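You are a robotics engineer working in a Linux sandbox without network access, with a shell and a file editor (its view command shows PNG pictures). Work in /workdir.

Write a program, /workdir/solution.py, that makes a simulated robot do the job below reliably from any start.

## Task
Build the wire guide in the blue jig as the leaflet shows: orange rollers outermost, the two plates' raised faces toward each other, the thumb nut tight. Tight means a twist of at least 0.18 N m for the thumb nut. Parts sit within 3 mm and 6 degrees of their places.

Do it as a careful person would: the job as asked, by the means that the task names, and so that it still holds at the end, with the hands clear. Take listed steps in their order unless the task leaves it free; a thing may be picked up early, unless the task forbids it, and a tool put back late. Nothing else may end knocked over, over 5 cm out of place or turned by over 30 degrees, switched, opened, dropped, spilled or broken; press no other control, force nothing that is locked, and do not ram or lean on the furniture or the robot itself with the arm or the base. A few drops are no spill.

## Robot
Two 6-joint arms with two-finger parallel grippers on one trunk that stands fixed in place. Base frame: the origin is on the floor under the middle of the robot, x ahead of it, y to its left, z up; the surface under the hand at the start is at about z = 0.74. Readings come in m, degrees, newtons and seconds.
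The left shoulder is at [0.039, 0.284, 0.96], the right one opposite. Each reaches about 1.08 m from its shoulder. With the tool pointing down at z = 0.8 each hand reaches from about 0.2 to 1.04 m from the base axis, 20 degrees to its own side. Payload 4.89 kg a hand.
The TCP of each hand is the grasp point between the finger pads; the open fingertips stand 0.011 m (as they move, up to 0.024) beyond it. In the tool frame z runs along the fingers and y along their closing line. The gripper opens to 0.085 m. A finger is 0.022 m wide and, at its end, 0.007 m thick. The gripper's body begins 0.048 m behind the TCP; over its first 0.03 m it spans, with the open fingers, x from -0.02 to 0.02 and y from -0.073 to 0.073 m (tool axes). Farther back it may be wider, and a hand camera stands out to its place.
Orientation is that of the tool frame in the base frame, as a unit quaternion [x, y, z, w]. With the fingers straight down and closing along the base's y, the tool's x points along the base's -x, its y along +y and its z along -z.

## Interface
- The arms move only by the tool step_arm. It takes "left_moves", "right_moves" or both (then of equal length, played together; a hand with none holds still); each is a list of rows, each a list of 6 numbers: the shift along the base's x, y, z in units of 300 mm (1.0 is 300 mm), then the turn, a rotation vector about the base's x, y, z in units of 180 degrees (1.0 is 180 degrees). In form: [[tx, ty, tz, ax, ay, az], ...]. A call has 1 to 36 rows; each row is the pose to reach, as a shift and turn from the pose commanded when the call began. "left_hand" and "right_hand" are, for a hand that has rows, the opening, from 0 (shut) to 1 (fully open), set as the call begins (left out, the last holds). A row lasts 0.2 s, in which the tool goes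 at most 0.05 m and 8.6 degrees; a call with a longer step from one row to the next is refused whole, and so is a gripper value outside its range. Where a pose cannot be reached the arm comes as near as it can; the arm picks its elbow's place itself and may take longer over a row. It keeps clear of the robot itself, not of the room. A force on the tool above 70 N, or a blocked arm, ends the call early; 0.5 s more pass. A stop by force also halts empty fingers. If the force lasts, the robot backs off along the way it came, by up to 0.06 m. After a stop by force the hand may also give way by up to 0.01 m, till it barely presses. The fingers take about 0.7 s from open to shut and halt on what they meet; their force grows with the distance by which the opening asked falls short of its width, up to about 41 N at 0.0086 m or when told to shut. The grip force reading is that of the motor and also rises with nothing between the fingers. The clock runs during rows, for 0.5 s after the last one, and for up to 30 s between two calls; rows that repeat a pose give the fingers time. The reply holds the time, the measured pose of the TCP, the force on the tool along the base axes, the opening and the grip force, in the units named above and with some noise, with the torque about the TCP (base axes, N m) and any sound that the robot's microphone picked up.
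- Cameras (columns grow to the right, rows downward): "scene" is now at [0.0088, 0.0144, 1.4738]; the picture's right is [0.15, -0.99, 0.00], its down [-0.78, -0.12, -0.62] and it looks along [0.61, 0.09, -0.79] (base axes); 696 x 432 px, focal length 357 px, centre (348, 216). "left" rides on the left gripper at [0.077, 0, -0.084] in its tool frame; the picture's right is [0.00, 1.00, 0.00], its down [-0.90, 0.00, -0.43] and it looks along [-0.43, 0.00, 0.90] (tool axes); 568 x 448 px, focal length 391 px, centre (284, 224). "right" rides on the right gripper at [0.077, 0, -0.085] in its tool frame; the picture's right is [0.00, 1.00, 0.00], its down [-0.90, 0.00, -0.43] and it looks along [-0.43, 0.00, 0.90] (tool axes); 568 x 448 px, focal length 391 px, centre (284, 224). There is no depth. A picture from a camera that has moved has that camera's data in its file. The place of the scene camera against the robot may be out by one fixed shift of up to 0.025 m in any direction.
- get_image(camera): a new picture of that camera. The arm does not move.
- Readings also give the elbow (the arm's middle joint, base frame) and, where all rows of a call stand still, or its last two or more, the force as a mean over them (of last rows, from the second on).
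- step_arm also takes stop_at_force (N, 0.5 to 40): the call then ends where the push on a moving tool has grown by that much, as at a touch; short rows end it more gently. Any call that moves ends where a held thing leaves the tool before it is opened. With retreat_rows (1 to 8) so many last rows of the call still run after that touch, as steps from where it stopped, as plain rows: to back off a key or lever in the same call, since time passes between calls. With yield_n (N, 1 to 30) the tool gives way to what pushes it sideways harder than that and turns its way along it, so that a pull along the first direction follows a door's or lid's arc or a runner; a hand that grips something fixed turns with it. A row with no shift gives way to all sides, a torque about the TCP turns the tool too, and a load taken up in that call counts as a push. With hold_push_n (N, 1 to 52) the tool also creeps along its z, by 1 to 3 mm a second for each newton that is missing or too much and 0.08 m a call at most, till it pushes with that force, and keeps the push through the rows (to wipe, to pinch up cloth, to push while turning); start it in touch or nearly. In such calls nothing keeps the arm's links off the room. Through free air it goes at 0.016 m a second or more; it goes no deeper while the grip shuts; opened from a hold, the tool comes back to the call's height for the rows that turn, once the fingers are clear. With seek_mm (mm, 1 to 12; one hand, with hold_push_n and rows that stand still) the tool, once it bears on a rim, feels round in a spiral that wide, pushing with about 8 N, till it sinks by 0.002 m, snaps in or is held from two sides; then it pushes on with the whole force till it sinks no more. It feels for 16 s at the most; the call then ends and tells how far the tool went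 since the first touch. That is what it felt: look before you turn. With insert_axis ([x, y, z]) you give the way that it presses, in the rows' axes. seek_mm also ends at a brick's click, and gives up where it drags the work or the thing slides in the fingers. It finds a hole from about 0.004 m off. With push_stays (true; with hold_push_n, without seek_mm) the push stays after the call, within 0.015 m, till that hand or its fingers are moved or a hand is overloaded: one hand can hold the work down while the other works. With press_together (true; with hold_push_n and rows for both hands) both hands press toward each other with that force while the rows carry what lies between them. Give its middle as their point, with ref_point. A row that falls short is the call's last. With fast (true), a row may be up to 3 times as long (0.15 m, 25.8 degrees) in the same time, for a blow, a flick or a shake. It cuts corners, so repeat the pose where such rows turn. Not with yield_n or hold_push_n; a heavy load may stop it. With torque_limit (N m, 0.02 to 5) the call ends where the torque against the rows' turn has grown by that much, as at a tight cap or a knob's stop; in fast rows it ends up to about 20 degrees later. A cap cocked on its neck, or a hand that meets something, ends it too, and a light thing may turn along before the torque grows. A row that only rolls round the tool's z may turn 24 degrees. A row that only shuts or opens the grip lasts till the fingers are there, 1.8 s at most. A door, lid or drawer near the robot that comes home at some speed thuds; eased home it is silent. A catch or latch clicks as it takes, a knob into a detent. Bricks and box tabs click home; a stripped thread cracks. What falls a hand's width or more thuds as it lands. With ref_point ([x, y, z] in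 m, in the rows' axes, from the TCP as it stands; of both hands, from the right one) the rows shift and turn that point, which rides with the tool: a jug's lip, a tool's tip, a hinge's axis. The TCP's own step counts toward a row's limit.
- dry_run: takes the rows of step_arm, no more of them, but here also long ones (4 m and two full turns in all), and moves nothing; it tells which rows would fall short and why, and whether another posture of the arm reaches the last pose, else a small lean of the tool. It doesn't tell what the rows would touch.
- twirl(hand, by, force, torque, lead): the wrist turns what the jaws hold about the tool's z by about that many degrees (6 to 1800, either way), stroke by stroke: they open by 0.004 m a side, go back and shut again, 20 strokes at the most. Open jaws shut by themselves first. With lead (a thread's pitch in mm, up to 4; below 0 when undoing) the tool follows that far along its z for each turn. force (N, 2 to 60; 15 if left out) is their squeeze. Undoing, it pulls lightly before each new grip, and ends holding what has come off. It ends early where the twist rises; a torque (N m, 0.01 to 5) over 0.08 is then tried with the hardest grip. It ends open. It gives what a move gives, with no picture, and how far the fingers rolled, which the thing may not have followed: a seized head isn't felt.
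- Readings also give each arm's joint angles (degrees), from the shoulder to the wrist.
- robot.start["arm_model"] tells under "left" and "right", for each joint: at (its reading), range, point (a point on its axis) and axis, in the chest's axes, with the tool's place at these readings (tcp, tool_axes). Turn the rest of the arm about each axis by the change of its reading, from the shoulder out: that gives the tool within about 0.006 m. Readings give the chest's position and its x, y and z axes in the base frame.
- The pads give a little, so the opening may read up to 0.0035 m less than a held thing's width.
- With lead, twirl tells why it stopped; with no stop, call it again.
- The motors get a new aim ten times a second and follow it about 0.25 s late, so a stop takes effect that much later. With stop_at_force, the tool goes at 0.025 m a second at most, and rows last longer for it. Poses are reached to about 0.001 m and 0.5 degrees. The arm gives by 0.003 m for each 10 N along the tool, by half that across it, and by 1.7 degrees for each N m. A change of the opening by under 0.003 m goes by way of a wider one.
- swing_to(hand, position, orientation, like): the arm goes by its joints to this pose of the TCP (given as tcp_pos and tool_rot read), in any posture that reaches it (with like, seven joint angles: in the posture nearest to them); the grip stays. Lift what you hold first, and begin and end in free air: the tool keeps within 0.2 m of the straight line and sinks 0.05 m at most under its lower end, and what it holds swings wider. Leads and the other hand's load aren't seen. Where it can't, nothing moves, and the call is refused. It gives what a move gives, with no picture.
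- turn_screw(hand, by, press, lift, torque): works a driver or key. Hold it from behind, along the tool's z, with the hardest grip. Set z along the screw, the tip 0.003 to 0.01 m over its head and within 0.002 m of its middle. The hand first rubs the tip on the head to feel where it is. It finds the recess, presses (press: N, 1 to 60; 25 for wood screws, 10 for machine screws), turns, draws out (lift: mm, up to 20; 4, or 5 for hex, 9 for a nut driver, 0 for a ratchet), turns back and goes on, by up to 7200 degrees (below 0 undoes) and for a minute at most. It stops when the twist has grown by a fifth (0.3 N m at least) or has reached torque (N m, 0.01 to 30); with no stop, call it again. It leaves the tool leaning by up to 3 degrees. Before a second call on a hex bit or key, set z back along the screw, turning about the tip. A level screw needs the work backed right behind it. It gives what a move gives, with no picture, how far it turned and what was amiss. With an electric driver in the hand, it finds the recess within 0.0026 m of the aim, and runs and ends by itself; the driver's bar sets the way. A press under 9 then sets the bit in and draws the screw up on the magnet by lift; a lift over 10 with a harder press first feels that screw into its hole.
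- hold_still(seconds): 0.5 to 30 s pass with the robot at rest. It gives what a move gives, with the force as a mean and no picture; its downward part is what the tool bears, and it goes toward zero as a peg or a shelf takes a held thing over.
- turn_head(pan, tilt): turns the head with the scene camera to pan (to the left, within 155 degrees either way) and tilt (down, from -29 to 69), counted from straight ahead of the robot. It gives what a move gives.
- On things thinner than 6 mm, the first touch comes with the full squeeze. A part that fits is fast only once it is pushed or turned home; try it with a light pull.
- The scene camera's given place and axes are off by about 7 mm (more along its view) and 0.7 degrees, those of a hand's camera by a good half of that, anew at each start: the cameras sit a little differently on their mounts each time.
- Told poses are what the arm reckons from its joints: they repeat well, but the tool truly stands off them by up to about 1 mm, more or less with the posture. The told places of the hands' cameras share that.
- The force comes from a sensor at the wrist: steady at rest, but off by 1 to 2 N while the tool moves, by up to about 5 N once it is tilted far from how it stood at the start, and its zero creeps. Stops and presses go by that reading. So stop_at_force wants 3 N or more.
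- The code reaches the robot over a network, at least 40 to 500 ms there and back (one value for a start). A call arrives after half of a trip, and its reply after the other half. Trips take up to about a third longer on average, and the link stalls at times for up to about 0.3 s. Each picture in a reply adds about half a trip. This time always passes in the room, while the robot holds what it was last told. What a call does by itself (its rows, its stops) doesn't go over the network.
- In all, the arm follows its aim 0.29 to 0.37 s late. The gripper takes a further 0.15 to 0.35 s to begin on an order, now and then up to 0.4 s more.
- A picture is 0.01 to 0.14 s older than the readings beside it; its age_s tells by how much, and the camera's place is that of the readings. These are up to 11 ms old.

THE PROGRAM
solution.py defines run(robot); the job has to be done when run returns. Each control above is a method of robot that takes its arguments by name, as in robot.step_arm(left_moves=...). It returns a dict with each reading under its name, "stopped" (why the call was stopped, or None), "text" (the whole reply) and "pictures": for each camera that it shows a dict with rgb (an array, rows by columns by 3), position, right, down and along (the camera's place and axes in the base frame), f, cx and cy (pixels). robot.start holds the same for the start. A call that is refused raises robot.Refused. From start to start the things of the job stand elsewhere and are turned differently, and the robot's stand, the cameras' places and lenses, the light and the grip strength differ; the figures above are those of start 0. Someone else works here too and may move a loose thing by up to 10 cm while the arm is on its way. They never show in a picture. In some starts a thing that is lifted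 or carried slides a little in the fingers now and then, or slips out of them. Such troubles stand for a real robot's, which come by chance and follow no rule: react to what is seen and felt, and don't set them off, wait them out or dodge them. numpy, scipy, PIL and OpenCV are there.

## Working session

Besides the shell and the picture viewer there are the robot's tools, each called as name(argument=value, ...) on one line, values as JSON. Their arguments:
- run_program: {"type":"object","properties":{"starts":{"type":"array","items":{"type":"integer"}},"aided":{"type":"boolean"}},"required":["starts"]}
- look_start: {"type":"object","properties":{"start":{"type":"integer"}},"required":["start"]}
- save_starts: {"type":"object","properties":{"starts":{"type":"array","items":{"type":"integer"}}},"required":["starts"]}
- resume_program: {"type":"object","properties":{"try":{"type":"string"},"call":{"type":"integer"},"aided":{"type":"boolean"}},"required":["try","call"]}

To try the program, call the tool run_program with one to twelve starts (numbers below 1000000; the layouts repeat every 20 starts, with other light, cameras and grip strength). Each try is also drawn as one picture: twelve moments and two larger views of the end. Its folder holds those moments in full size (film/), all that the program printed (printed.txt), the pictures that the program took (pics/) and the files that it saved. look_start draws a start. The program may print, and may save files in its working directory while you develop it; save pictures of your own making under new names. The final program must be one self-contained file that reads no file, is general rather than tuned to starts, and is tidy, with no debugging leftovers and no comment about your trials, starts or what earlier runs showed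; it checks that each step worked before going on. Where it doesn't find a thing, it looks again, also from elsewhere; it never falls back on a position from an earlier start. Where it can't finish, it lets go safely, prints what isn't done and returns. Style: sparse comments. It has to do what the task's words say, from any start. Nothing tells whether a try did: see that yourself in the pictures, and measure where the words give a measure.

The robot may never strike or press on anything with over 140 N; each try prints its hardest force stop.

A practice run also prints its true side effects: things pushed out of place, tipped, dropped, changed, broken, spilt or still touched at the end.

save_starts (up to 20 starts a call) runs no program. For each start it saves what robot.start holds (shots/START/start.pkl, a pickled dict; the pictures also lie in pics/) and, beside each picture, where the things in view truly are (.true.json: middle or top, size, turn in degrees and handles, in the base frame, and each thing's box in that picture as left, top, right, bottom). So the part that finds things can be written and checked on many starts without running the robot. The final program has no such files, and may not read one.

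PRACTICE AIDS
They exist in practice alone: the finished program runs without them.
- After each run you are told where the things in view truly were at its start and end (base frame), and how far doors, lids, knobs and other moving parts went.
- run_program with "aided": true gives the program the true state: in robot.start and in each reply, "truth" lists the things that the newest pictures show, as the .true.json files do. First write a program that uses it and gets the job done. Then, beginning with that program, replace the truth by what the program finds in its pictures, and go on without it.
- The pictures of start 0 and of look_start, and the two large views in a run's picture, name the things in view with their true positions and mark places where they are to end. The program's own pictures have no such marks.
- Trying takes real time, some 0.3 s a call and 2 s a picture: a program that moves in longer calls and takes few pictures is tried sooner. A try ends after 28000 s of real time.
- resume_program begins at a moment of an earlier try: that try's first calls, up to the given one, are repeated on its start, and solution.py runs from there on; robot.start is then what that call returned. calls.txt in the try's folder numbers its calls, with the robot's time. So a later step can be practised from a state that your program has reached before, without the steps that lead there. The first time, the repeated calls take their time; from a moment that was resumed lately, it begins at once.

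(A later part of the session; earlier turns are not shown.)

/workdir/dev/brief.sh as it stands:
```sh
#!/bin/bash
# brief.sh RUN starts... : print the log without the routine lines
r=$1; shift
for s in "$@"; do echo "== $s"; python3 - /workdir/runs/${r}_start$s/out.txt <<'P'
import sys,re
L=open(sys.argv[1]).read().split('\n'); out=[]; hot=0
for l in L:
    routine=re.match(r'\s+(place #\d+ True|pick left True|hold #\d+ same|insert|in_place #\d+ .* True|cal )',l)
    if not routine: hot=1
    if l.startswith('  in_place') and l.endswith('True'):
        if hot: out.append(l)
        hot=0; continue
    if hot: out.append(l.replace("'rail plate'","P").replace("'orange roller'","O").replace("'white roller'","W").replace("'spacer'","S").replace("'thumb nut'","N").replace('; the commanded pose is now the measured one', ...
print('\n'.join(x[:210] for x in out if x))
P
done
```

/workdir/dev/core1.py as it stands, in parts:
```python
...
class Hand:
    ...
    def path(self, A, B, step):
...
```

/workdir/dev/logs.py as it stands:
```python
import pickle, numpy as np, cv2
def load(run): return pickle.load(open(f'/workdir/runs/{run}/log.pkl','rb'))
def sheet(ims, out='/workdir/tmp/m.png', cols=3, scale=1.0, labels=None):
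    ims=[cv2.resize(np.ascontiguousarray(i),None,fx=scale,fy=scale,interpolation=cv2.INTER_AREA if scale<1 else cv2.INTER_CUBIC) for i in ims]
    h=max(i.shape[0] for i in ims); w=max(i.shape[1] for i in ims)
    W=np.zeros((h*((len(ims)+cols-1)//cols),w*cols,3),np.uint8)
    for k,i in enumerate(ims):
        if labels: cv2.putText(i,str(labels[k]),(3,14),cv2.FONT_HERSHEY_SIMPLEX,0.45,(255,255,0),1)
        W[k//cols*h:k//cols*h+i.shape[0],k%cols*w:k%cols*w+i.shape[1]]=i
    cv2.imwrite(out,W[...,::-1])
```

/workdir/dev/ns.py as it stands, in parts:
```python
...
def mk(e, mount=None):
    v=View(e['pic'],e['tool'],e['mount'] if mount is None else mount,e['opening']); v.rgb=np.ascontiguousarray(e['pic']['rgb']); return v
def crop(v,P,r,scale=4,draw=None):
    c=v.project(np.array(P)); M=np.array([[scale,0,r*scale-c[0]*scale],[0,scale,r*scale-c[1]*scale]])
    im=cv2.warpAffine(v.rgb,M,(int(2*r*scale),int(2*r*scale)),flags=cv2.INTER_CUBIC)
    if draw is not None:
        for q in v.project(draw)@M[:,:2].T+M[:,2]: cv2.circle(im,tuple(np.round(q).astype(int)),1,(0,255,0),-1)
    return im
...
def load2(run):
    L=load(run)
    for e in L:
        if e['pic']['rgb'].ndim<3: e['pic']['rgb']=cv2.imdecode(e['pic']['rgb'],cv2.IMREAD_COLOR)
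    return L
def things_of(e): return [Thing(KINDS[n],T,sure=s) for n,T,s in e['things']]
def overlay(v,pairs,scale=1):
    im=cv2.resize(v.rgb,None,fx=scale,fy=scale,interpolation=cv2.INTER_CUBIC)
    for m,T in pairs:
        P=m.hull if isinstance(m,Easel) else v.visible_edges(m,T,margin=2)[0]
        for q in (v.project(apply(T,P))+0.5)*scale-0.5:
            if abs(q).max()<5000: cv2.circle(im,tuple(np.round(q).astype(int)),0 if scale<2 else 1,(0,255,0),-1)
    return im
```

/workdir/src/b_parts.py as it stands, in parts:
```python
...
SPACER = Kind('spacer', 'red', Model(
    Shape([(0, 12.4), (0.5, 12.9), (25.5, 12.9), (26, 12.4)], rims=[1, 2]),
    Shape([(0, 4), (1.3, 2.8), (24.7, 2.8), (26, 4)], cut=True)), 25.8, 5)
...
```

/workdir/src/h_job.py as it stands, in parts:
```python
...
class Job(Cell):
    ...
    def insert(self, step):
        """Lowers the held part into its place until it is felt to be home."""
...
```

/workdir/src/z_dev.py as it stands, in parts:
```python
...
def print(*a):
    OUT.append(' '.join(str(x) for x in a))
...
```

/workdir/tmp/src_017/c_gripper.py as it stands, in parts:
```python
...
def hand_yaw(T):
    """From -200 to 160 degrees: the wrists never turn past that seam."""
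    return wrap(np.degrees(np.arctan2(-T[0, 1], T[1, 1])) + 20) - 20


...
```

```bash
cd /workdir && dev/brief.sh 022 8 18; cat dev/ns.py; cat dev/sub.py; ls runs | tail -20
```

```text
== 8
  survey #11 False [-80, -40, 0, 40, 80, 'rail plate? [0.559 0.231 0.746]', 'rail plate? [0.668 0.458 0.746]', O, O, S, N, W, W]
  place #12 True bolt [0.776 0.081 0.783] tilt 0/0 err [-0.  -0.1  0.4]
  pick left True yaw -0 lean 0 slack 14 width 4.6
  DROP bolt 0.87 [0.717 0.248 0.811] 1
Looking again: dropped on purpose.
  survey #19 False [-40, 0, 40, 80, 'rail plate? [0.558 0.231 0.746]', 'rail plate? [0.668 0.459 0.746]', O, O, S, N, W, W]
  in_place #20 bolt False
  examine #24 bolt [0.652 0.248 0.755] bolt [0.651 0.248 0.755] tilt 115/115 err [-0.5 -0.  -0.2]
  place #25 True bolt [0.651 0.247 0.755] tilt 115/115 err [-1.2 -0.6 -0.2]
  pick left True yaw 2 lean 0 slack 14 width 4.6
  set down left at [0.574 0.349 0.816] yaw -20 lean -24
  examine #29 bolt [0.57  0.351 0.75 ] bolt [0.572 0.349 0.744] tilt 93/94 err [ 0.5 -0.8  0.5]
  place #30 True bolt [0.572 0.35  0.744] tilt 93/94 err [ 0.7 -0.3  0.2]
  pick left True yaw -20 lean 28 slack 14 width 4.6
  set down left at [0.579 0.329 0.821] yaw -67 lean -65
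  place #31 True bolt [0.571 0.35  0.771] tilt 0/0 err [0.6 0.1 0.4]
  pick left True yaw -70 lean 0 slack 14 width 4.6
  hold #32 same bolt [0.71  0.271 0.809] tilt 0/0 err [-0.2 -0.2 -0. ]
  insert bolt: short -0.4 side [ 0.3 -0.1] t=231 real=348
  in_place #34 bolt True
  examine #38 rail plate [0.558 0.231 0.746] rail plate [0.558 0.231 0.746] tilt 0/0 err [-0.1 -0.1  0. ]
  examine #42 rail plate [0.668 0.459 0.746] rail plate [0.666 0.459 0.746] tilt 180/180 err [-0.5 -0.2  0. ]
  place #43 True rail plate [0.558 0.231 0.746] tilt 0/0 err [-0.1 -0.2 -0.2]
  pick left True yaw -21 lean 0 slack 14 width 31.2
  DROP lower plate 0.91 [0.698 0.229 0.853] 2
Looking again: dropped on purpose.
  in_place #44 bolt False
  survey #51 False [-40, 0, 40, 80, 'rail plate? [0.668 0.459 0.746]', 'rail plate? [0.762 0.231 0.746]', O, O, S, W, W]
  in_place #52 bolt False
  examine #56 bolt [0.518 0.243 0.744] bolt [0.519 0.242 0.744] tilt 93/94 err [ 1.2 -2.4  0.3]
  place #57 True bolt [0.519 0.242 0.744] tilt 93/94 err [ 0.7 -2.5  0.2]
  pick left True yaw 21 lean 0 slack 14 width 4.6
  set down left at [0.511 0.229 0.817] yaw 120 lean 3
  examine #61 bolt [0.511 0.23  0.744] bolt [0.51  0.231 0.744] tilt 93/94 err [-0.3 -0.5  0.4]
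  place #62 True bolt [0.511 0.229 0.744] tilt 93/94 err [ 0.9 -1.5  0.2]
  pick left True yaw -59 lean 28 slack 14 width 4.6
  set down left at [0.513 0.208 0.822] yaw -83 lean -65
  place #63 True bolt [0.51  0.23  0.771] tilt 0/0 err [ 0.3 -0.   0.2]
  pick left True yaw -81 lean 0 slack 14 width 4.6
  hold #64 same bolt [0.71  0.271 0.81 ] tilt 0/0 err [ 0.3  0.4 -0.2]
  insert bolt: short -0.2 side [ 0.3 -0.1] t=468 real=609
  in_place #66 bolt True
  examine #70 rail plate [0.668 0.459 0.746] rail plate [0.667 0.459 0.746] tilt 180/180 err [-0.3 -0.2  0. ]
  examine #74 rail plate [0.762 0.231 0.746] rail plate [0.747 0.235 0.766] tilt 0/0 err [ 0.3 -0.5 -0.2]
  place #75 True rail plate [0.747 0.236 0.766] tilt 0/0 err [ 0.5 -0.2 -0.1]
  pick left True yaw -131 lean -0 slack 14 width 30.8
  hold #76 same rail plate [0.71  0.23  0.842] tilt 0/0 err [ 0.4 -0.1 -0.4]
  insert lower plate: short -0.5 side [-0.  -0.3] t=553 real=696
  in_place #77 lower plate True
  DROP pin 1 0.87 [0.719 0.2   0.846] 1
Looking again: dropped on purpose.
  survey #97 False ['rail plate? [0.668 0.458 0.746]', O, O, S, N, W, W]
  in_place #98 pin 1 False
  examine #110 axle pin [ 0.776 -0.079  0.76 ] axle pin [0.743 0.202 0.766] tilt 77/104 err [ 0.2 -0.5  0.2]
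  place #111 True axle pin [0.743 0.203 0.766] tilt 77/104 err [ 0.4 -0.5  0.1]
  pick left True yaw -13 lean 0 slack 14 width 7.6
  set down left at [0.57  0.2   0.816] yaw -20 lean 13
  examine #115 axle pin [0.57  0.199 0.744] axle pin [0.57  0.199 0.744] tilt 90/90 err [ 0.1  0.3 -0.1]
  place #116 True axle pin [0.57  0.2   0.744] tilt 90/90 err [-0.   0.6 -0.1]
  pick left True yaw -20 lean 28 slack 14 width 7.6
  set down left at [0.768 0.019 0.831] yaw -108 lean -62
  place #117 True axle pin [0.776 0.041 0.769] tilt 0/180 err [ 0.8 -0.3  0.2]
  pick left True yaw -42 lean 0 slack 14 width 8.0
  hold #118 same axle pin [0.71  0.238 0.815] tilt 0/180 err [ 0.1 -0.6  0.4]
  insert pin 1: short 0.3 side [0.4 0.4] t=877 real=1107
  in_place #120 pin 1 True
  set down left at [ 0.659 -0.098  0.82 ] yaw -40 lean 13
  place #128 True white roller [ 0.661 -0.1    0.752] tilt 0/0 err [-0.3 -0.1  0. ]
  pick left True yaw -46 lean 0 slack 14 width 17.9
  DROP roller 2 0.93 [0.707 0.2   0.843] 6
Looking again: dropped on purpose.
  survey #135 False ['rail plate? [0.668 0.459 0.746]', O, S, N, 'white roller? [0.568 0.159 0.752]']
  examine #139 white roller [0.568 0.159 0.752] white roller [0.57  0.163 0.749] tilt 90/90 err [ 0.5  0.2 -0. ]
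  place #140 True white roller [0.571 0.164 0.749] tilt 90/90 err [ 0.5  1.  -0. ]
  pick left True yaw -109 lean 28 slack 14 width 17.9
  set down left at [0.565 0.152 0.814] yaw -106 lean -62
  place #141 True white roller [0.57  0.17  0.752] tilt 0/0 err [-0.1  0.1  0.1]
  pick left True yaw -44 lean -0 slack 14 width 17.5
  hold #142 same white roller [0.71  0.218 0.84 ] tilt 0/1 err [-0.1 -0.1  0. ]
  insert roller 2: short -0.3 side [ 0.4 -0. ] t=1080 real=1421
  in_place #143 roller 2 True
  set down left at [ 0.658 -0.069  0.82 ] yaw -40 lean 12
  place #148 True spacer [ 0.66  -0.071  0.753] tilt 0/0 err [0.  0.1 0.1]
  pick left True yaw -46 lean 0 slack 14 width 24.7
  DROP spacer 0.89 [0.705 0.235 0.86 ] 2
Looking again: dropped on purpose.
  survey #155 False ['rail plate? [0.668 0.458 0.746]', 'spacer? [0.691 0.285 0.753]', N]
  examine #159 spacer [0.691 0.285 0.753] spacer [0.682 0.29  0.773] tilt 179/0 err [-0.  -0.  -0.1]
  place #160 True spacer [0.682 0.29  0.773] tilt 1/0 err [-0.1 -0.  -0.1]
  pick left True yaw -17 lean 0 slack 14 width 24.7
  hold #161 same spacer [0.71  0.27  0.848] tilt 0/1 err [0.4 0.4 0.5]
  insert spacer: short -0.4 side [ 0.1 -0.2] t=1229 real=1672
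  in_place #162 spacer True
  examine #166 rail plate [0.668 0.458 0.746] rail plate [0.667 0.459 0.746] tilt 180/180 err [-0.4 -0.2  0. ]
  place #167 True rail plate [0.667 0.459 0.746] tilt 180/180 err [-0.1 -0.3 -0.3]
  pick left True yaw -75 lean 0 slack 14 width 38.0
  DROP upper plate 0.97 [0.709 0.236 0.85 ] 179
Looking again: dropped on purpose.
  survey #174 False ['rail plate? [0.752 0.229 0.746]']
  examine #178 rail plate [0.752 0.229 0.746] None
  in_place #180 upper plate False
  examine #184 rail plate [0.738 0.24  0.788] None
  examine #188 rail plate [0.667 0.459 0.76 ] None
  examine #196 rail plate [0.709 0.236 0.76 ] rail plate [0.71  0.234 0.812] tilt 179/180 err [-0.1  0.  -0.3]
  place #197 True rail plate [0.71  0.234 0.812] tilt 179/180 err [-0.2  0.1 -0.4]
  pick left True yaw -90 lean 0 slack 14 width 38.0
  hold #198 same rail plate [0.71  0.23  0.841] tilt 180/180 err [ 0.1 -0.2 -0.7]
  insert upper plate: short -1.0 side [ 0.1 -0.2] t=1508 real=2100
  in_place #199 upper plate True
Looking again: one thumb nut is missing.
  survey #206 False []
  in_place #208 thumb nut False
Looking again: one thumb nut is missing.
  survey #224 True [N]
  in_place #226 thumb nut False
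  place #227 True thumb nut [0.797 0.266 0.748] tilt 0/0 err [-0.2  0.6  0.2]
  pick left True yaw -48 lean 0 slack 14 width 26.2
  DROP thumb nut 0.99 [0.711 0.272 0.847] 9
Looking again: dropped on purpose.
  survey #243 True []
  in_place #245 thumb nut False
  examine #249 thumb nut [0.721 0.294 0.814] thumb nut [0.721 0.294 0.814] tilt 178/180 err [-0.1  0.4 -0.3]
  place #250 True thumb nut [0.721 0.294 0.814] tilt 178/180 err [ 0.   0.4 -0. ]
  pick left True yaw -50 lean 28 slack 14 width 25.8
  set down left at [0.732 0.422 0.816] yaw -58 lean -61
  examine #254 thumb nut [0.72  0.44  0.753] thumb nut [0.723 0.441 0.753] tilt 90/90 err [ 0.7 -0.2  0.5]
  place #255 True thumb nut [0.722 0.442 0.754] tilt 90/90 err [-0.4  1.3  0.6]
  pick left True yaw -61 lean 28 slack 14 width 27.0
  set down left at [0.727 0.428 0.816] yaw -58 lean -62
  place #256 True thumb nut [0.719 0.441 0.748] tilt 0/0 err [ 0.1 -0.   0.1]
  pick left True yaw -45 lean 0 slack 14 width 25.8
  hold #257 same thumb nut [0.71  0.27  0.844] tilt 0/1 err [0.4 0.2 0.7]
  insert thumb nut: short 0.0 side [0.1 0.3] t=1839 real=2592
  in_place #258 thumb nut True
    > None ['fingers rolled: 1010.0', 'strokes: 7']
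    > None ['fingers rolled: 900.0', 'strokes: 6']
    > the twist at the wrist rose to the torque asked for ['fingers rolled: 304.0', 'strokes: 4']
The wire guide is built and the thumb nut is tight.
== 18
  survey #11 False [-80, -40, 0, 40, 80, 'rail plate? [0.576 0.323 0.746]', 'rail plate? [0.75  0.42  0.746]', O, O, S, N, W, W]
  place #12 True bolt [ 0.735 -0.021  0.783] tilt 0/0 err [-1.1  0.1  0.3]
  pick left True yaw -16 lean 0 slack 14 width 4.4
  DROP bolt 0.93 [0.753 0.204 0.812] 9
Looking again: dropped on purpose.
  survey #19 False [-40, 0, 40, 80, 'rail plate? [0.749 0.42  0.746]', 'rail plate? [0.576 0.323 0.746]', O, O, S, N, W, W]
  in_place #20 bolt False
  examine #24 bolt [0.748 0.166 0.761] bolt [0.749 0.167 0.759] tilt 94/94 err [-0.8 -0.5 -0.7]
  place #25 False bolt [0.749 0.167 0.759] tilt 94/94 err [-0.8 -0.5 -0.7]
  pick left False yaw -1 lean 0 slack 14 width 77.2
  examine #29 bolt [0.749 0.167 0.759] bolt [0.749 0.168 0.76 ] tilt 94/94 err [-1.  -0.5 -0.3]
  place #30 False bolt [0.749 0.168 0.76 ] tilt 94/94 err [-1.  -0.5 -0.3]
  pick left False yaw -1 lean 0 slack 14 width 77.2
  examine #34 bolt [0.749 0.168 0.76 ] bolt [0.749 0.167 0.76 ] tilt 94/94 err [-1.2 -0.5 -0.4]
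  place #35 False bolt [0.749 0.167 0.76 ] tilt 94/94 err [-1.2 -0.5 -0.4]
  pick left False yaw -1 lean 0 slack 14 width 77.2
  examine #39 bolt [0.749 0.167 0.76 ] bolt [0.749 0.167 0.759] tilt 95/94 err [-1.  -0.5 -0.6]
  place #40 True bolt [0.75  0.167 0.76 ] tilt 95/94 err [ 0.4 -0.7 -0.4]
  pick left True yaw -1 lean 0 slack 14 width 62.4
  set down left at [0.599 0.08  0.812] yaw -120 lean -0
  examine #44 bolt [0.6   0.08  0.744] bolt [0.599 0.082 0.744] tilt 93/94 err [-1.7 -0.3  0.3]
  place #45 True bolt [0.601 0.08  0.744] tilt 93/94 err [ 0.1 -1.7  0.1]
  pick left True yaw -30 lean 28 slack 14 width 4.4
  set down left at [0.62  0.091 0.822] yaw 28 lean -65
  place #46 True bolt [0.6   0.08  0.771] tilt 0/0 err [-1.  -0.8  0.3]
  pick left True yaw -63 lean 0 slack 14 width 4.4
  hold #47 same bolt [0.76  0.22  0.808] tilt 0/0 err [-0.2 -0.4 -0.6]
  insert bolt: short -0.2 side [0.4 0.1] t=278 real=461
  in_place #49 bolt True
  examine #53 rail plate [0.749 0.42  0.746] rail plate [0.749 0.421 0.746] tilt 180/180 err [-1. -1.  0.]
  examine #57 rail plate [0.576 0.323 0.746] rail plate [0.575 0.323 0.746] tilt 0/0 err [-0.6 -1.3  0. ]
  place #58 True rail plate [0.575 0.323 0.746] tilt 0/0 err [-0.5 -1.4 -0.3]
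  pick left True yaw 19 lean -0 slack 14 width 30.8
  hold #59 SLID [0.1 0.  4.8] rail plate [0.759 0.179 0.836] tilt 0/1 err [-0.6 -0.5 -0.2]
  insert lower plate: short -0.0 side [-0.   0.1] t=351 real=555
  in_place #60 lower plate True
  DROP pin 2 0.99 [0.759 0.17  0.833] 9
Looking again: dropped on purpose.
  survey #76 False [80, 'rail plate? [0.75  0.42  0.746]', O, O, S, N, W, W]
  in_place #77 pin 2 False
  examine #81 axle pin [ 0.702 -0.136  0.76 ] None
  examine #85 axle pin [0.759 0.17  0.76 ] axle pin [0.763 0.157 0.785] tilt 28/28 err [-1.3 -0.5 -0.7]
  place #86 True axle pin [0.763 0.157 0.785] tilt 28/28 err [-1.2 -0.3 -0.8]
  pick left True yaw 108 lean 9 slack 14 width 8.0
  set down left at [ 0.722 -0.044  0.836] yaw 100 lean -20
  place #87 True axle pin [ 0.723 -0.06   0.769] tilt 0/0 err [-1.5  0.4 -0. ]
  pick left True yaw -46 lean 0 slack 14 width 7.6
  hold #88 same axle pin [0.759 0.167 0.815] tilt 0/0 err [-1.2 -0.3  0.4]
  insert pin 2: short 0.0 side [0.3 0.3] t=536 real=715
  in_place #90 pin 2 True
  DROP pin 1 0.99 [0.759 0.185 0.815] 4
Looking again: dropped on purpose.
  survey #98 False ['rail plate? [0.749 0.42  0.746]', O, O, S, N, W, W]
  in_place #100 pin 1 False
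  examine #104 axle pin [ 0.691 -0.175  0.76 ] None
  examine #108 axle pin [0.759 0.185 0.76 ] axle pin [0.758 0.18  0.786] tilt 17/17 err [-0.7 -0.6 -1.1]
  place #109 True axle pin [0.758 0.18  0.786] tilt 17/17 err [-0.6 -0.6 -1.2]
  pick left True yaw 83 lean 5 slack 14 width 8.0
  set down left at [ 0.725 -0.052  0.836] yaw 80 lean -12
  place #110 True axle pin [ 0.723 -0.059  0.769] tilt 0/0 err [-1.1 -0.3 -0.1]
  pick left True yaw -46 lean 0 slack 14 width 8.0
    > stopped in row 10 (left hand): the held thing left the tool []
Looking again: the axle pin slipped out.
  survey #126 True ['rail plate? [0.749 0.42  0.746]', O, O, S, N, W, W]
  in_place #127 pin 1 False
  examine #131 axle pin [0.669 0.157 0.744] axle pin [0.669 0.157 0.744] tilt 90/90 err [-1.1 -0.7 -0.1]
  place #132 True axle pin [0.669 0.157 0.744] tilt 90/90 err [-1.  -0.7 -0. ]
  pick left True yaw -1 lean 0 slack 14 width 50.0
  set down left at [0.6   0.08  0.811] yaw 60 lean 0
  examine #136 axle pin [0.6   0.08  0.744] axle pin [0.602 0.082 0.744] tilt 90/90 err [-1.5 -1.  -0.1]
  place #137 True axle pin [0.602 0.082 0.744] tilt 90/90 err [-1.3 -0.8 -0.3]
  pick left True yaw -30 lean 28 slack 14 width 8.0
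  set down left at [ 0.74  -0.042  0.834] yaw 44 lean -62
  place #138 True axle pin [ 0.723 -0.058  0.769] tilt 0/0 err [-1.1 -0.4  0.2]
  pick left True yaw -46 lean 0 slack 14 width 8.0
  hold #139 same axle pin [0.759 0.187 0.815] tilt 0/0 err [-1.2 -0.5 -0.3]
  hold #140 same axle pin [0.76  0.187 0.79 ] tilt 0/0 err [-0.2  0.1 -0.3]
    > stopped in row 2 (left hand): it sank and bears again, or is held from two sides ['the left tool went since the first touch: [-0.0022, -0.0001, -0.0001]']
  insert pin 1: short -0.1 side [-0.5 -0.2] t=849 real=1173
  in_place #142 pin 1 True
  DROP roller 3 0.97 [0.761 0.14  0.848] 1
Looking again: dropped on purpose.
  survey #153 False ['rail plate? [0.75  0.42  0.746]', O, S, N, W, 'white roller? [0.921 0.114 0.752]']
  examine #157 white roller [0.921 0.114 0.752] white roller [0.921 0.118 0.749] tilt 90/90 err [-0.8 -0.3 -0. ]
  place #158 True white roller [0.92  0.117 0.749] tilt 90/90 err [-1.5 -0.8 -0.3]
  pick left True yaw 31 lean 28 slack 14 width 18.0
  set down left at [0.639 0.127 0.816] yaw 61 lean -62
  place #159 True white roller [0.629 0.111 0.752] tilt 0/180 err [-0.8  0.1 -0.1]
  pick left True yaw -46 lean 0 slack 14 width 18.0
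  hold #160 same white roller [0.759 0.145 0.84 ] tilt 0/180 err [-1.  -0.8  0.1]
  insert roller 3: short -0.1 side [ 0.4 -0. ] t=977 real=1381
  in_place #161 roller 3 True
  set down left at [ 0.628 -0.038  0.821] yaw -40 lean 12
  place #163 True white roller [ 0.63  -0.04   0.752] tilt 0/0 err [-1.2 -0.5 -0. ]
  pick left True yaw -46 lean 0 slack 14 width 17.6
  hold #164 same white roller [0.759 0.167 0.84 ] tilt 0/1 err [-1.3 -0.7  0.1]
  insert roller 2: short -0.2 side [0.3 0.1] t=1020 real=1451
  in_place #165 roller 2 True
  take right True 25.6 of 25.8 at [ 0.899 -0.238  0.768]
  pick right True yaw 45 lean 0 slack 14 width 25.6
  set down right at [ 0.6   -0.13   0.818] yaw 40 lean 0
  place #174 True spacer [ 0.599 -0.129  0.753] tilt 0/0 err [-1.1  0.6  0. ]
  pick left True yaw -44 lean -0 slack 14 width 24.8
  hold #175 same spacer [0.759 0.22  0.848] tilt 0/1 err [-0.9 -0.3 -0.3]
  insert spacer: short 0.2 side [0.3 0. ] t=1112 real=1611
  in_place #176 spacer True
  examine #180 rail plate [0.75  0.42  0.746] rail plate [0.749 0.421 0.746] tilt 180/180 err [-0.9 -1.1  0. ]
  place #181 True rail plate [0.749 0.421 0.746] tilt 180/180 err [-1.2 -0.9 -0.3]
  pick left True yaw -58 lean 0 slack 14 width 38.0
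  hold #182 same rail plate [0.76  0.179 0.841] tilt 180/180 err [-1.3 -0.1 -0.3]
  insert upper plate: short -0.3 side [-0.3  0.2] t=1158 real=1693
  in_place #183 upper plate True
  DROP thumb nut 0.99 [0.759 0.223 0.846] 10
Looking again: dropped on purpose.
  survey #191 False []
  in_place #193 thumb nut False
  examine #197 thumb nut [0.745 0.245 0.819] thumb nut [0.745 0.246 0.819] tilt 89/90 err [-1.6 -1.1 -0.2]
  place #198 True thumb nut [0.745 0.246 0.819] tilt 89/90 err [-2.1 -0.9  0.1]
  pick left True yaw 12 lean 28 slack 14 width 26.8
  set down left at [0.64  0.27  0.816] yaw 44 lean -62
  place #199 True thumb nut [0.629 0.26  0.748] tilt 0/0 err [-1.4 -0.1  0.1]
  pick left True yaw -44 lean -0 slack 14 width 25.6
    > stopped in row 8 (left hand): the held thing left the tool []
Looking again: the thumb nut slipped out.
  survey #215 True [N]
  in_place #217 thumb nut False
  place #218 True thumb nut [0.629 0.26  0.748] tilt 0/0 err [-0.9 -0.2  0.1]
  pick left True yaw -45 lean 0 slack 14 width 25.6
  hold #219 same thumb nut [0.759 0.219 0.843] tilt 0/0 err [-0.5 -0.7  2.2]
  hold #220 same thumb nut [0.759 0.219 0.821] tilt 0/0 err [-0.6 -0.6  2.8]
    > None ['the left tool went since the first touch: [0.0018, 0.0015, -0.001]']
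  insert thumb nut: short 1.4 side [1.3 1.2] t=1357 real=2057
  in_place #221 thumb nut True
    > None ['fingers rolled: 1010.0', 'strokes: 7']
    > None ['fingers rolled: 900.0', 'strokes: 6']
    > the twist at the wrist rose to the torque asked for ['fingers rolled: 302.0', 'strokes: 4']
The wire guide is built and the thumb nut is tight.
import sys, glob, os, time; sys.path.insert(0,'/workdir/dev')
from logs import *
for f in sorted(glob.glob('/workdir/src/[a-y]_*.py')): exec(compile(open(f).read(), f, 'exec'))
def mk(e, mount=None):
    v=View(e['pic'],e['tool'],e['mount'] if mount is None else mount,e['opening']); v.rgb=np.ascontiguousarray(e['pic']['rgb']); return v
def crop(v,P,r,scale=4,draw=None):
    c=v.project(np.array(P)); M=np.array([[scale,0,r*scale-c[0]*scale],[0,scale,r*scale-c[1]*scale]])
    im=cv2.warpAffine(v.rgb,M,(int(2*r*scale),int(2*r*scale)),flags=cv2.INTER_CUBIC)
    if draw is not None:
        for q in v.project(draw)@M[:,:2].T+M[:,2]: cv2.circle(im,tuple(np.round(q).astype(int)),1,(0,255,0),-1)
    return im
NAME={'square head bolt':BOLT,'rail plate':PLATE,'axle pin':PIN,'orange roller':ORANGE,'white roller':WHITE,'spacer':SPACER,'thumb nut':NUT,'axle stand':STAND,'leaflet':LEAFLET}
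def paint(v):
    im=(v.rgb*0.5).astype(np.uint8)
    for c,col in dict(red=(255,0,0),orange=(255,140,0),yellow=(255,255,0),blue=(0,80,255),pale=(0,255,255)).items():
        im[v.clues[c]>0.3]=col
    im[v.clues['pale']==0]//=2
    return im
KINDS={k.name:k for k in (LEAFLET,JIG,STAND,PLATE,BOLT,PIN,ORANGE,WHITE,SPACER,NUT)}
def load2(run):
    L=load(run)
    for e in L:
        if e['pic']['rgb'].ndim<3: e['pic']['rgb']=cv2.imdecode(e['pic']['rgb'],cv2.IMREAD_COLOR)
    return L
def things_of(e): return [Thing(KINDS[n],T,sure=s) for n,T,s in e['things']]
def overlay(v,pairs,scale=1):
    im=cv2.resize(v.rgb,None,fx=scale,fy=scale,interpolation=cv2.INTER_CUBIC)
    for m,T in pairs:
        P=m.hull if isinstance(m,Easel) else v.visible_edges(m,T,margin=2)[0]
        for q in (v.project(apply(T,P))+0.5)*scale-0.5:
            if abs(q).max()<5000: cv2.circle(im,tuple(np.round(q).astype(int)),0 if scale<2 else 1,(0,255,0),-1)
    return im
def sub(p, *pairs):
    s=open(p).read()
    for a,b in pairs:
        assert s.count(a)==1,(p,a,s.count(a))
        s=s.replace(a,b)
    open(p,'w').write(s)
def between_defs(p, start, end, new):
    s=open(p).read(); a=s.index(start); b=s.index(end,a+1) if end else len(s)
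    open(p,'w').write(s[:a]+new+s[b:])
019_start14
019_start17
019_start2
019_start3
019_start4
019_start6
019_start7
019_start9
020_start12
021_start12
022_start0
022_start10
022_start11
022_start13
022_start15
022_start16
022_start18
022_start19
022_start5
022_start8
```

```bash
cd /workdir && ls runs/022_start15 runs/022_start15/pics | head -20; grep -n "" runs/022_start15/calls.txt | sed -n 1,3p; python3 - <<'P'
import sys; sys.path.insert(0,'dev')
from ns import *
L=load2('022_start15')
print(len(L))
for i in (90,91,92,93): print(i,L[i]['tag'],L[i]['opening'],L[i]['tool'][:3,3].round(3),hand_yaw(L[i]['tool']))
e=L[93]; print([(u['name'],u['centre'],u.get('tilt'),u.get('yaw')) for u in e['truth']])
ims=[overlay(mk(L[i]),[(t.model,t.T) for t in things_of(L[93]) if t.kind is SPACER]) for i in (90,91,92,93)]
cv2.imwrite('tmp/m.png',np.vstack([np.hstack(ims[:2]),np.hstack(ims[2:])])[...,::-1])
P
```

```text
runs/022_start15:
calls.txt
film
film.png
log.pkl
out.txt
pics
printed.txt
solution.py

runs/022_start15/pics:
000_left.json
000_left.png
000_right.json
000_right.png
000_scene.json
000_scene.png
006_left.json
006_left.png
008_left.json
1:1 1.1 s step_arm
2:2 2.3 s step_arm
3:3 4.9 s step_arm
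178
90 examine 0.0853 [0.621 0.219 0.836] -44.882719420595095
91 examine 0.0853 [0.657 0.206 0.834] 9.803399693854601
92 examine 0.0853 [0.636 0.203 0.838] 70.05039787772517
93 pick 0.0345 [0.641 0.214 0.813] -93.38059364452302
[('square head bolt', [0.71, 0.171, 0.781], 0, -90.0), ('rail plate', [0.71, 0.13, 0.762], 0, -90.0), ('rail plate', [0.627, 0.357, 0.746], 180, -105.0), ('axle pin', [0.71, 0.075, 0.781], 0, -150.0), ('orange roller', [0.71, 0.075, 0.78], 0, -89.0), ('axle pin', [0.71, 0.096, 0.781], 180, -103.0), ('white roller', [0.71, 0.118, 0.78], 0, -146.0), ('axle pin', [0.71, 0.118, 0.781], 0, -151.0), ('white roller', [0.71, 0.096, 0.78], 0, 68.0), ('axle pin', [0.71, 0.138, 0.781], 0, -150.0), ('orange roller', [0.71, 0.138, 0.78], 0, -30.0), ('spacer', [0.64, 0.203, 0.752], 90, 177.0), ('thumb nut', [0.781, 0.092, 0.748], 0, 167.0), ('leaflet', [0.991, 0.055, 0.873], 0, -89.0), ('axle stand', [0.807, -0.146, 0.75], 0, -107.0)]
```

View /workdir/tmp/m.png

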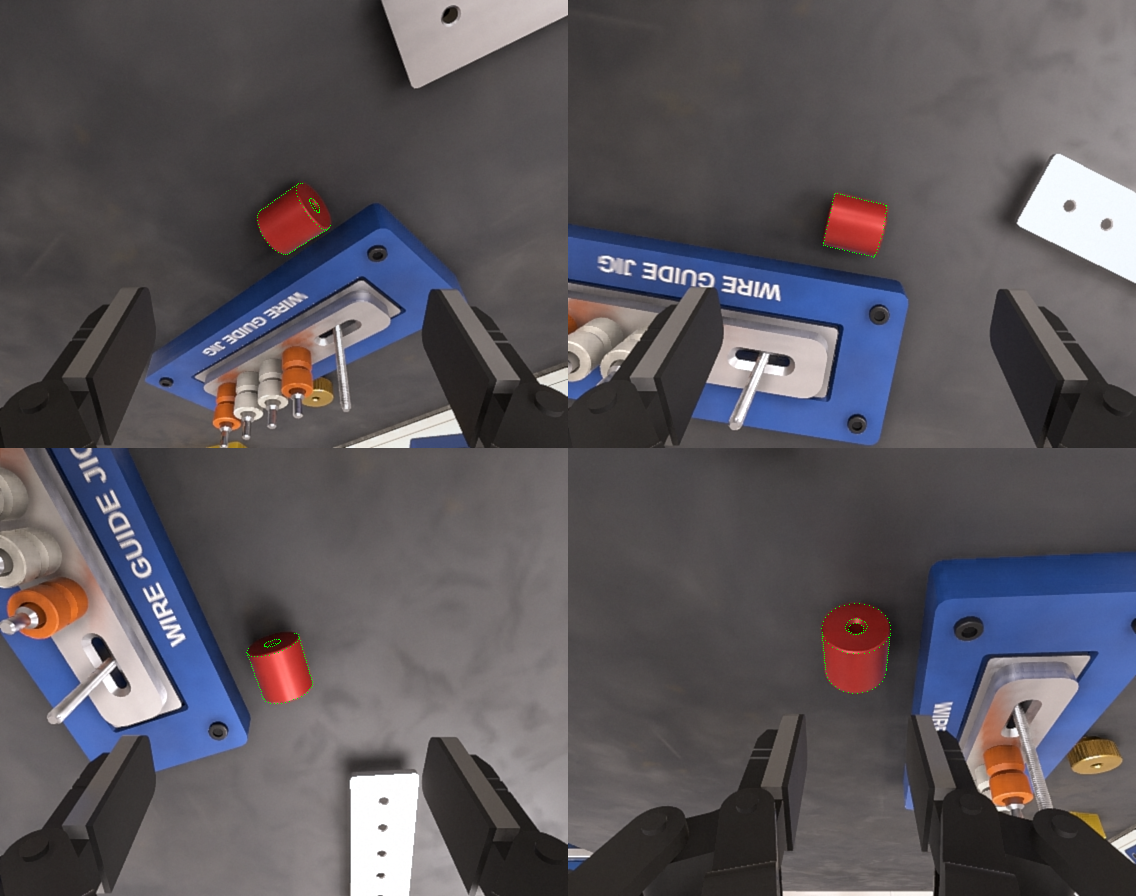

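```bash
cd /workdir && cat runs/022_start15/printed.txt | tail -20; sed -n 395,425p runs/022_start15/calls.txt; ls runs/022_start15/pics | sed -n 180,200p
```

```text
Stopped: the fingers met something on the way to the spacer. Not done: spacer, upper plate, thumb nut, tightening.
395 638.2 s get_image
396 643.2 s step_arm
397 644.6 s step_arm
398 644.7 s get_image
399 647.4 s dry_run
400 651.0 s step_arm
401 651.1 s get_image
402 654.7 s dry_run
403 657.7 s step_arm
404 657.9 s get_image
405 658.2 s dry_run
406 660.4 s step_arm
407 660.5 s get_image
408 660.8 s dry_run
409 663.4 s step_arm
410 663.6 s get_image
411 663.9 s dry_run
412 666.5 s step_arm
413 666.6 s get_image
414 671.5 s dry_run
415 676.3 s step_arm
416 677.5 s step_arm
417 677.7 s get_image
418 679.4 s step_arm
419 681.6 s step_arm
420 682.8 s step_arm
421 686.3 s step_arm
422 686.5 s get_image
423 688.8 s step_arm
424 689.0 s get_image
425 691.5 s step_arm
387_left.png
389_left.json
389_left.png
392_left.json
392_left.png
395_left.json
395_left.png
398_left.json
398_left.png
401_left.json
401_left.png
404_left.json
404_left.png
409_left.json
409_left.png
414_left.json
414_left.png
416_left.json
416_left.png
418_left.json
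418_left.png
```

```bash
cd /workdir && python3 - <<'P'
import sys; sys.path.insert(0,'dev')
from ns import *
L=load2('022_start16')
e=L[101]; print([(u['name'],u['centre'],u.get('tilt'),u.get('yaw')) for u in e['truth']])
ims=[crop(mk(L[i]),(0.616,0.102,0.79),70,2) for i in (98,99,100,101,127,128,129,130)]
L=load2('022_start19')
im2=[cv2.resize(mk(L[i]).rgb,(560,440)) for i in (37,40)]
cv2.imwrite('tmp/m.png',np.vstack([np.hstack(ims[:4]),np.hstack(ims[4:]),np.hstack(im2)])[...,::-1])
P
```

```text
[('square head bolt', [0.61, 0.17, 0.781], 0, 0.0), ('rail plate', [0.61, 0.13, 0.762], 0, -90.0), ('rail plate', [0.539, 0.396, 0.746], 180, -109.0), ('axle pin', [0.61, 0.075, 0.781], 0, -130.0), ('orange roller', [0.696, 0.22, 0.752], 0, -38.0), ('axle pin', [0.61, 0.096, 0.781], 0, 15.0), ('white roller', [0.475, 0.344, 0.749], 90, 167.0), ('axle pin', [0.61, 0.118, 0.781], 0, -132.0), ('white roller', [0.533, 0.236, 0.752], 0, -169.0), ('axle pin', [0.616, 0.102, 0.793], 0, -143.0), ('orange roller', [0.47, -0.005, 0.752], 0, 157.0), ('spacer', [0.742, -0.214, 0.753], 0, -141.0), ('thumb nut', [0.564, -0.19, 0.748], 0, 80.0), ('leaflet', [0.862, 0.184, 0.873], 0, -86.0), ('axle stand', [0.671, -0.147, 0.75], 0, -87.0)]
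```

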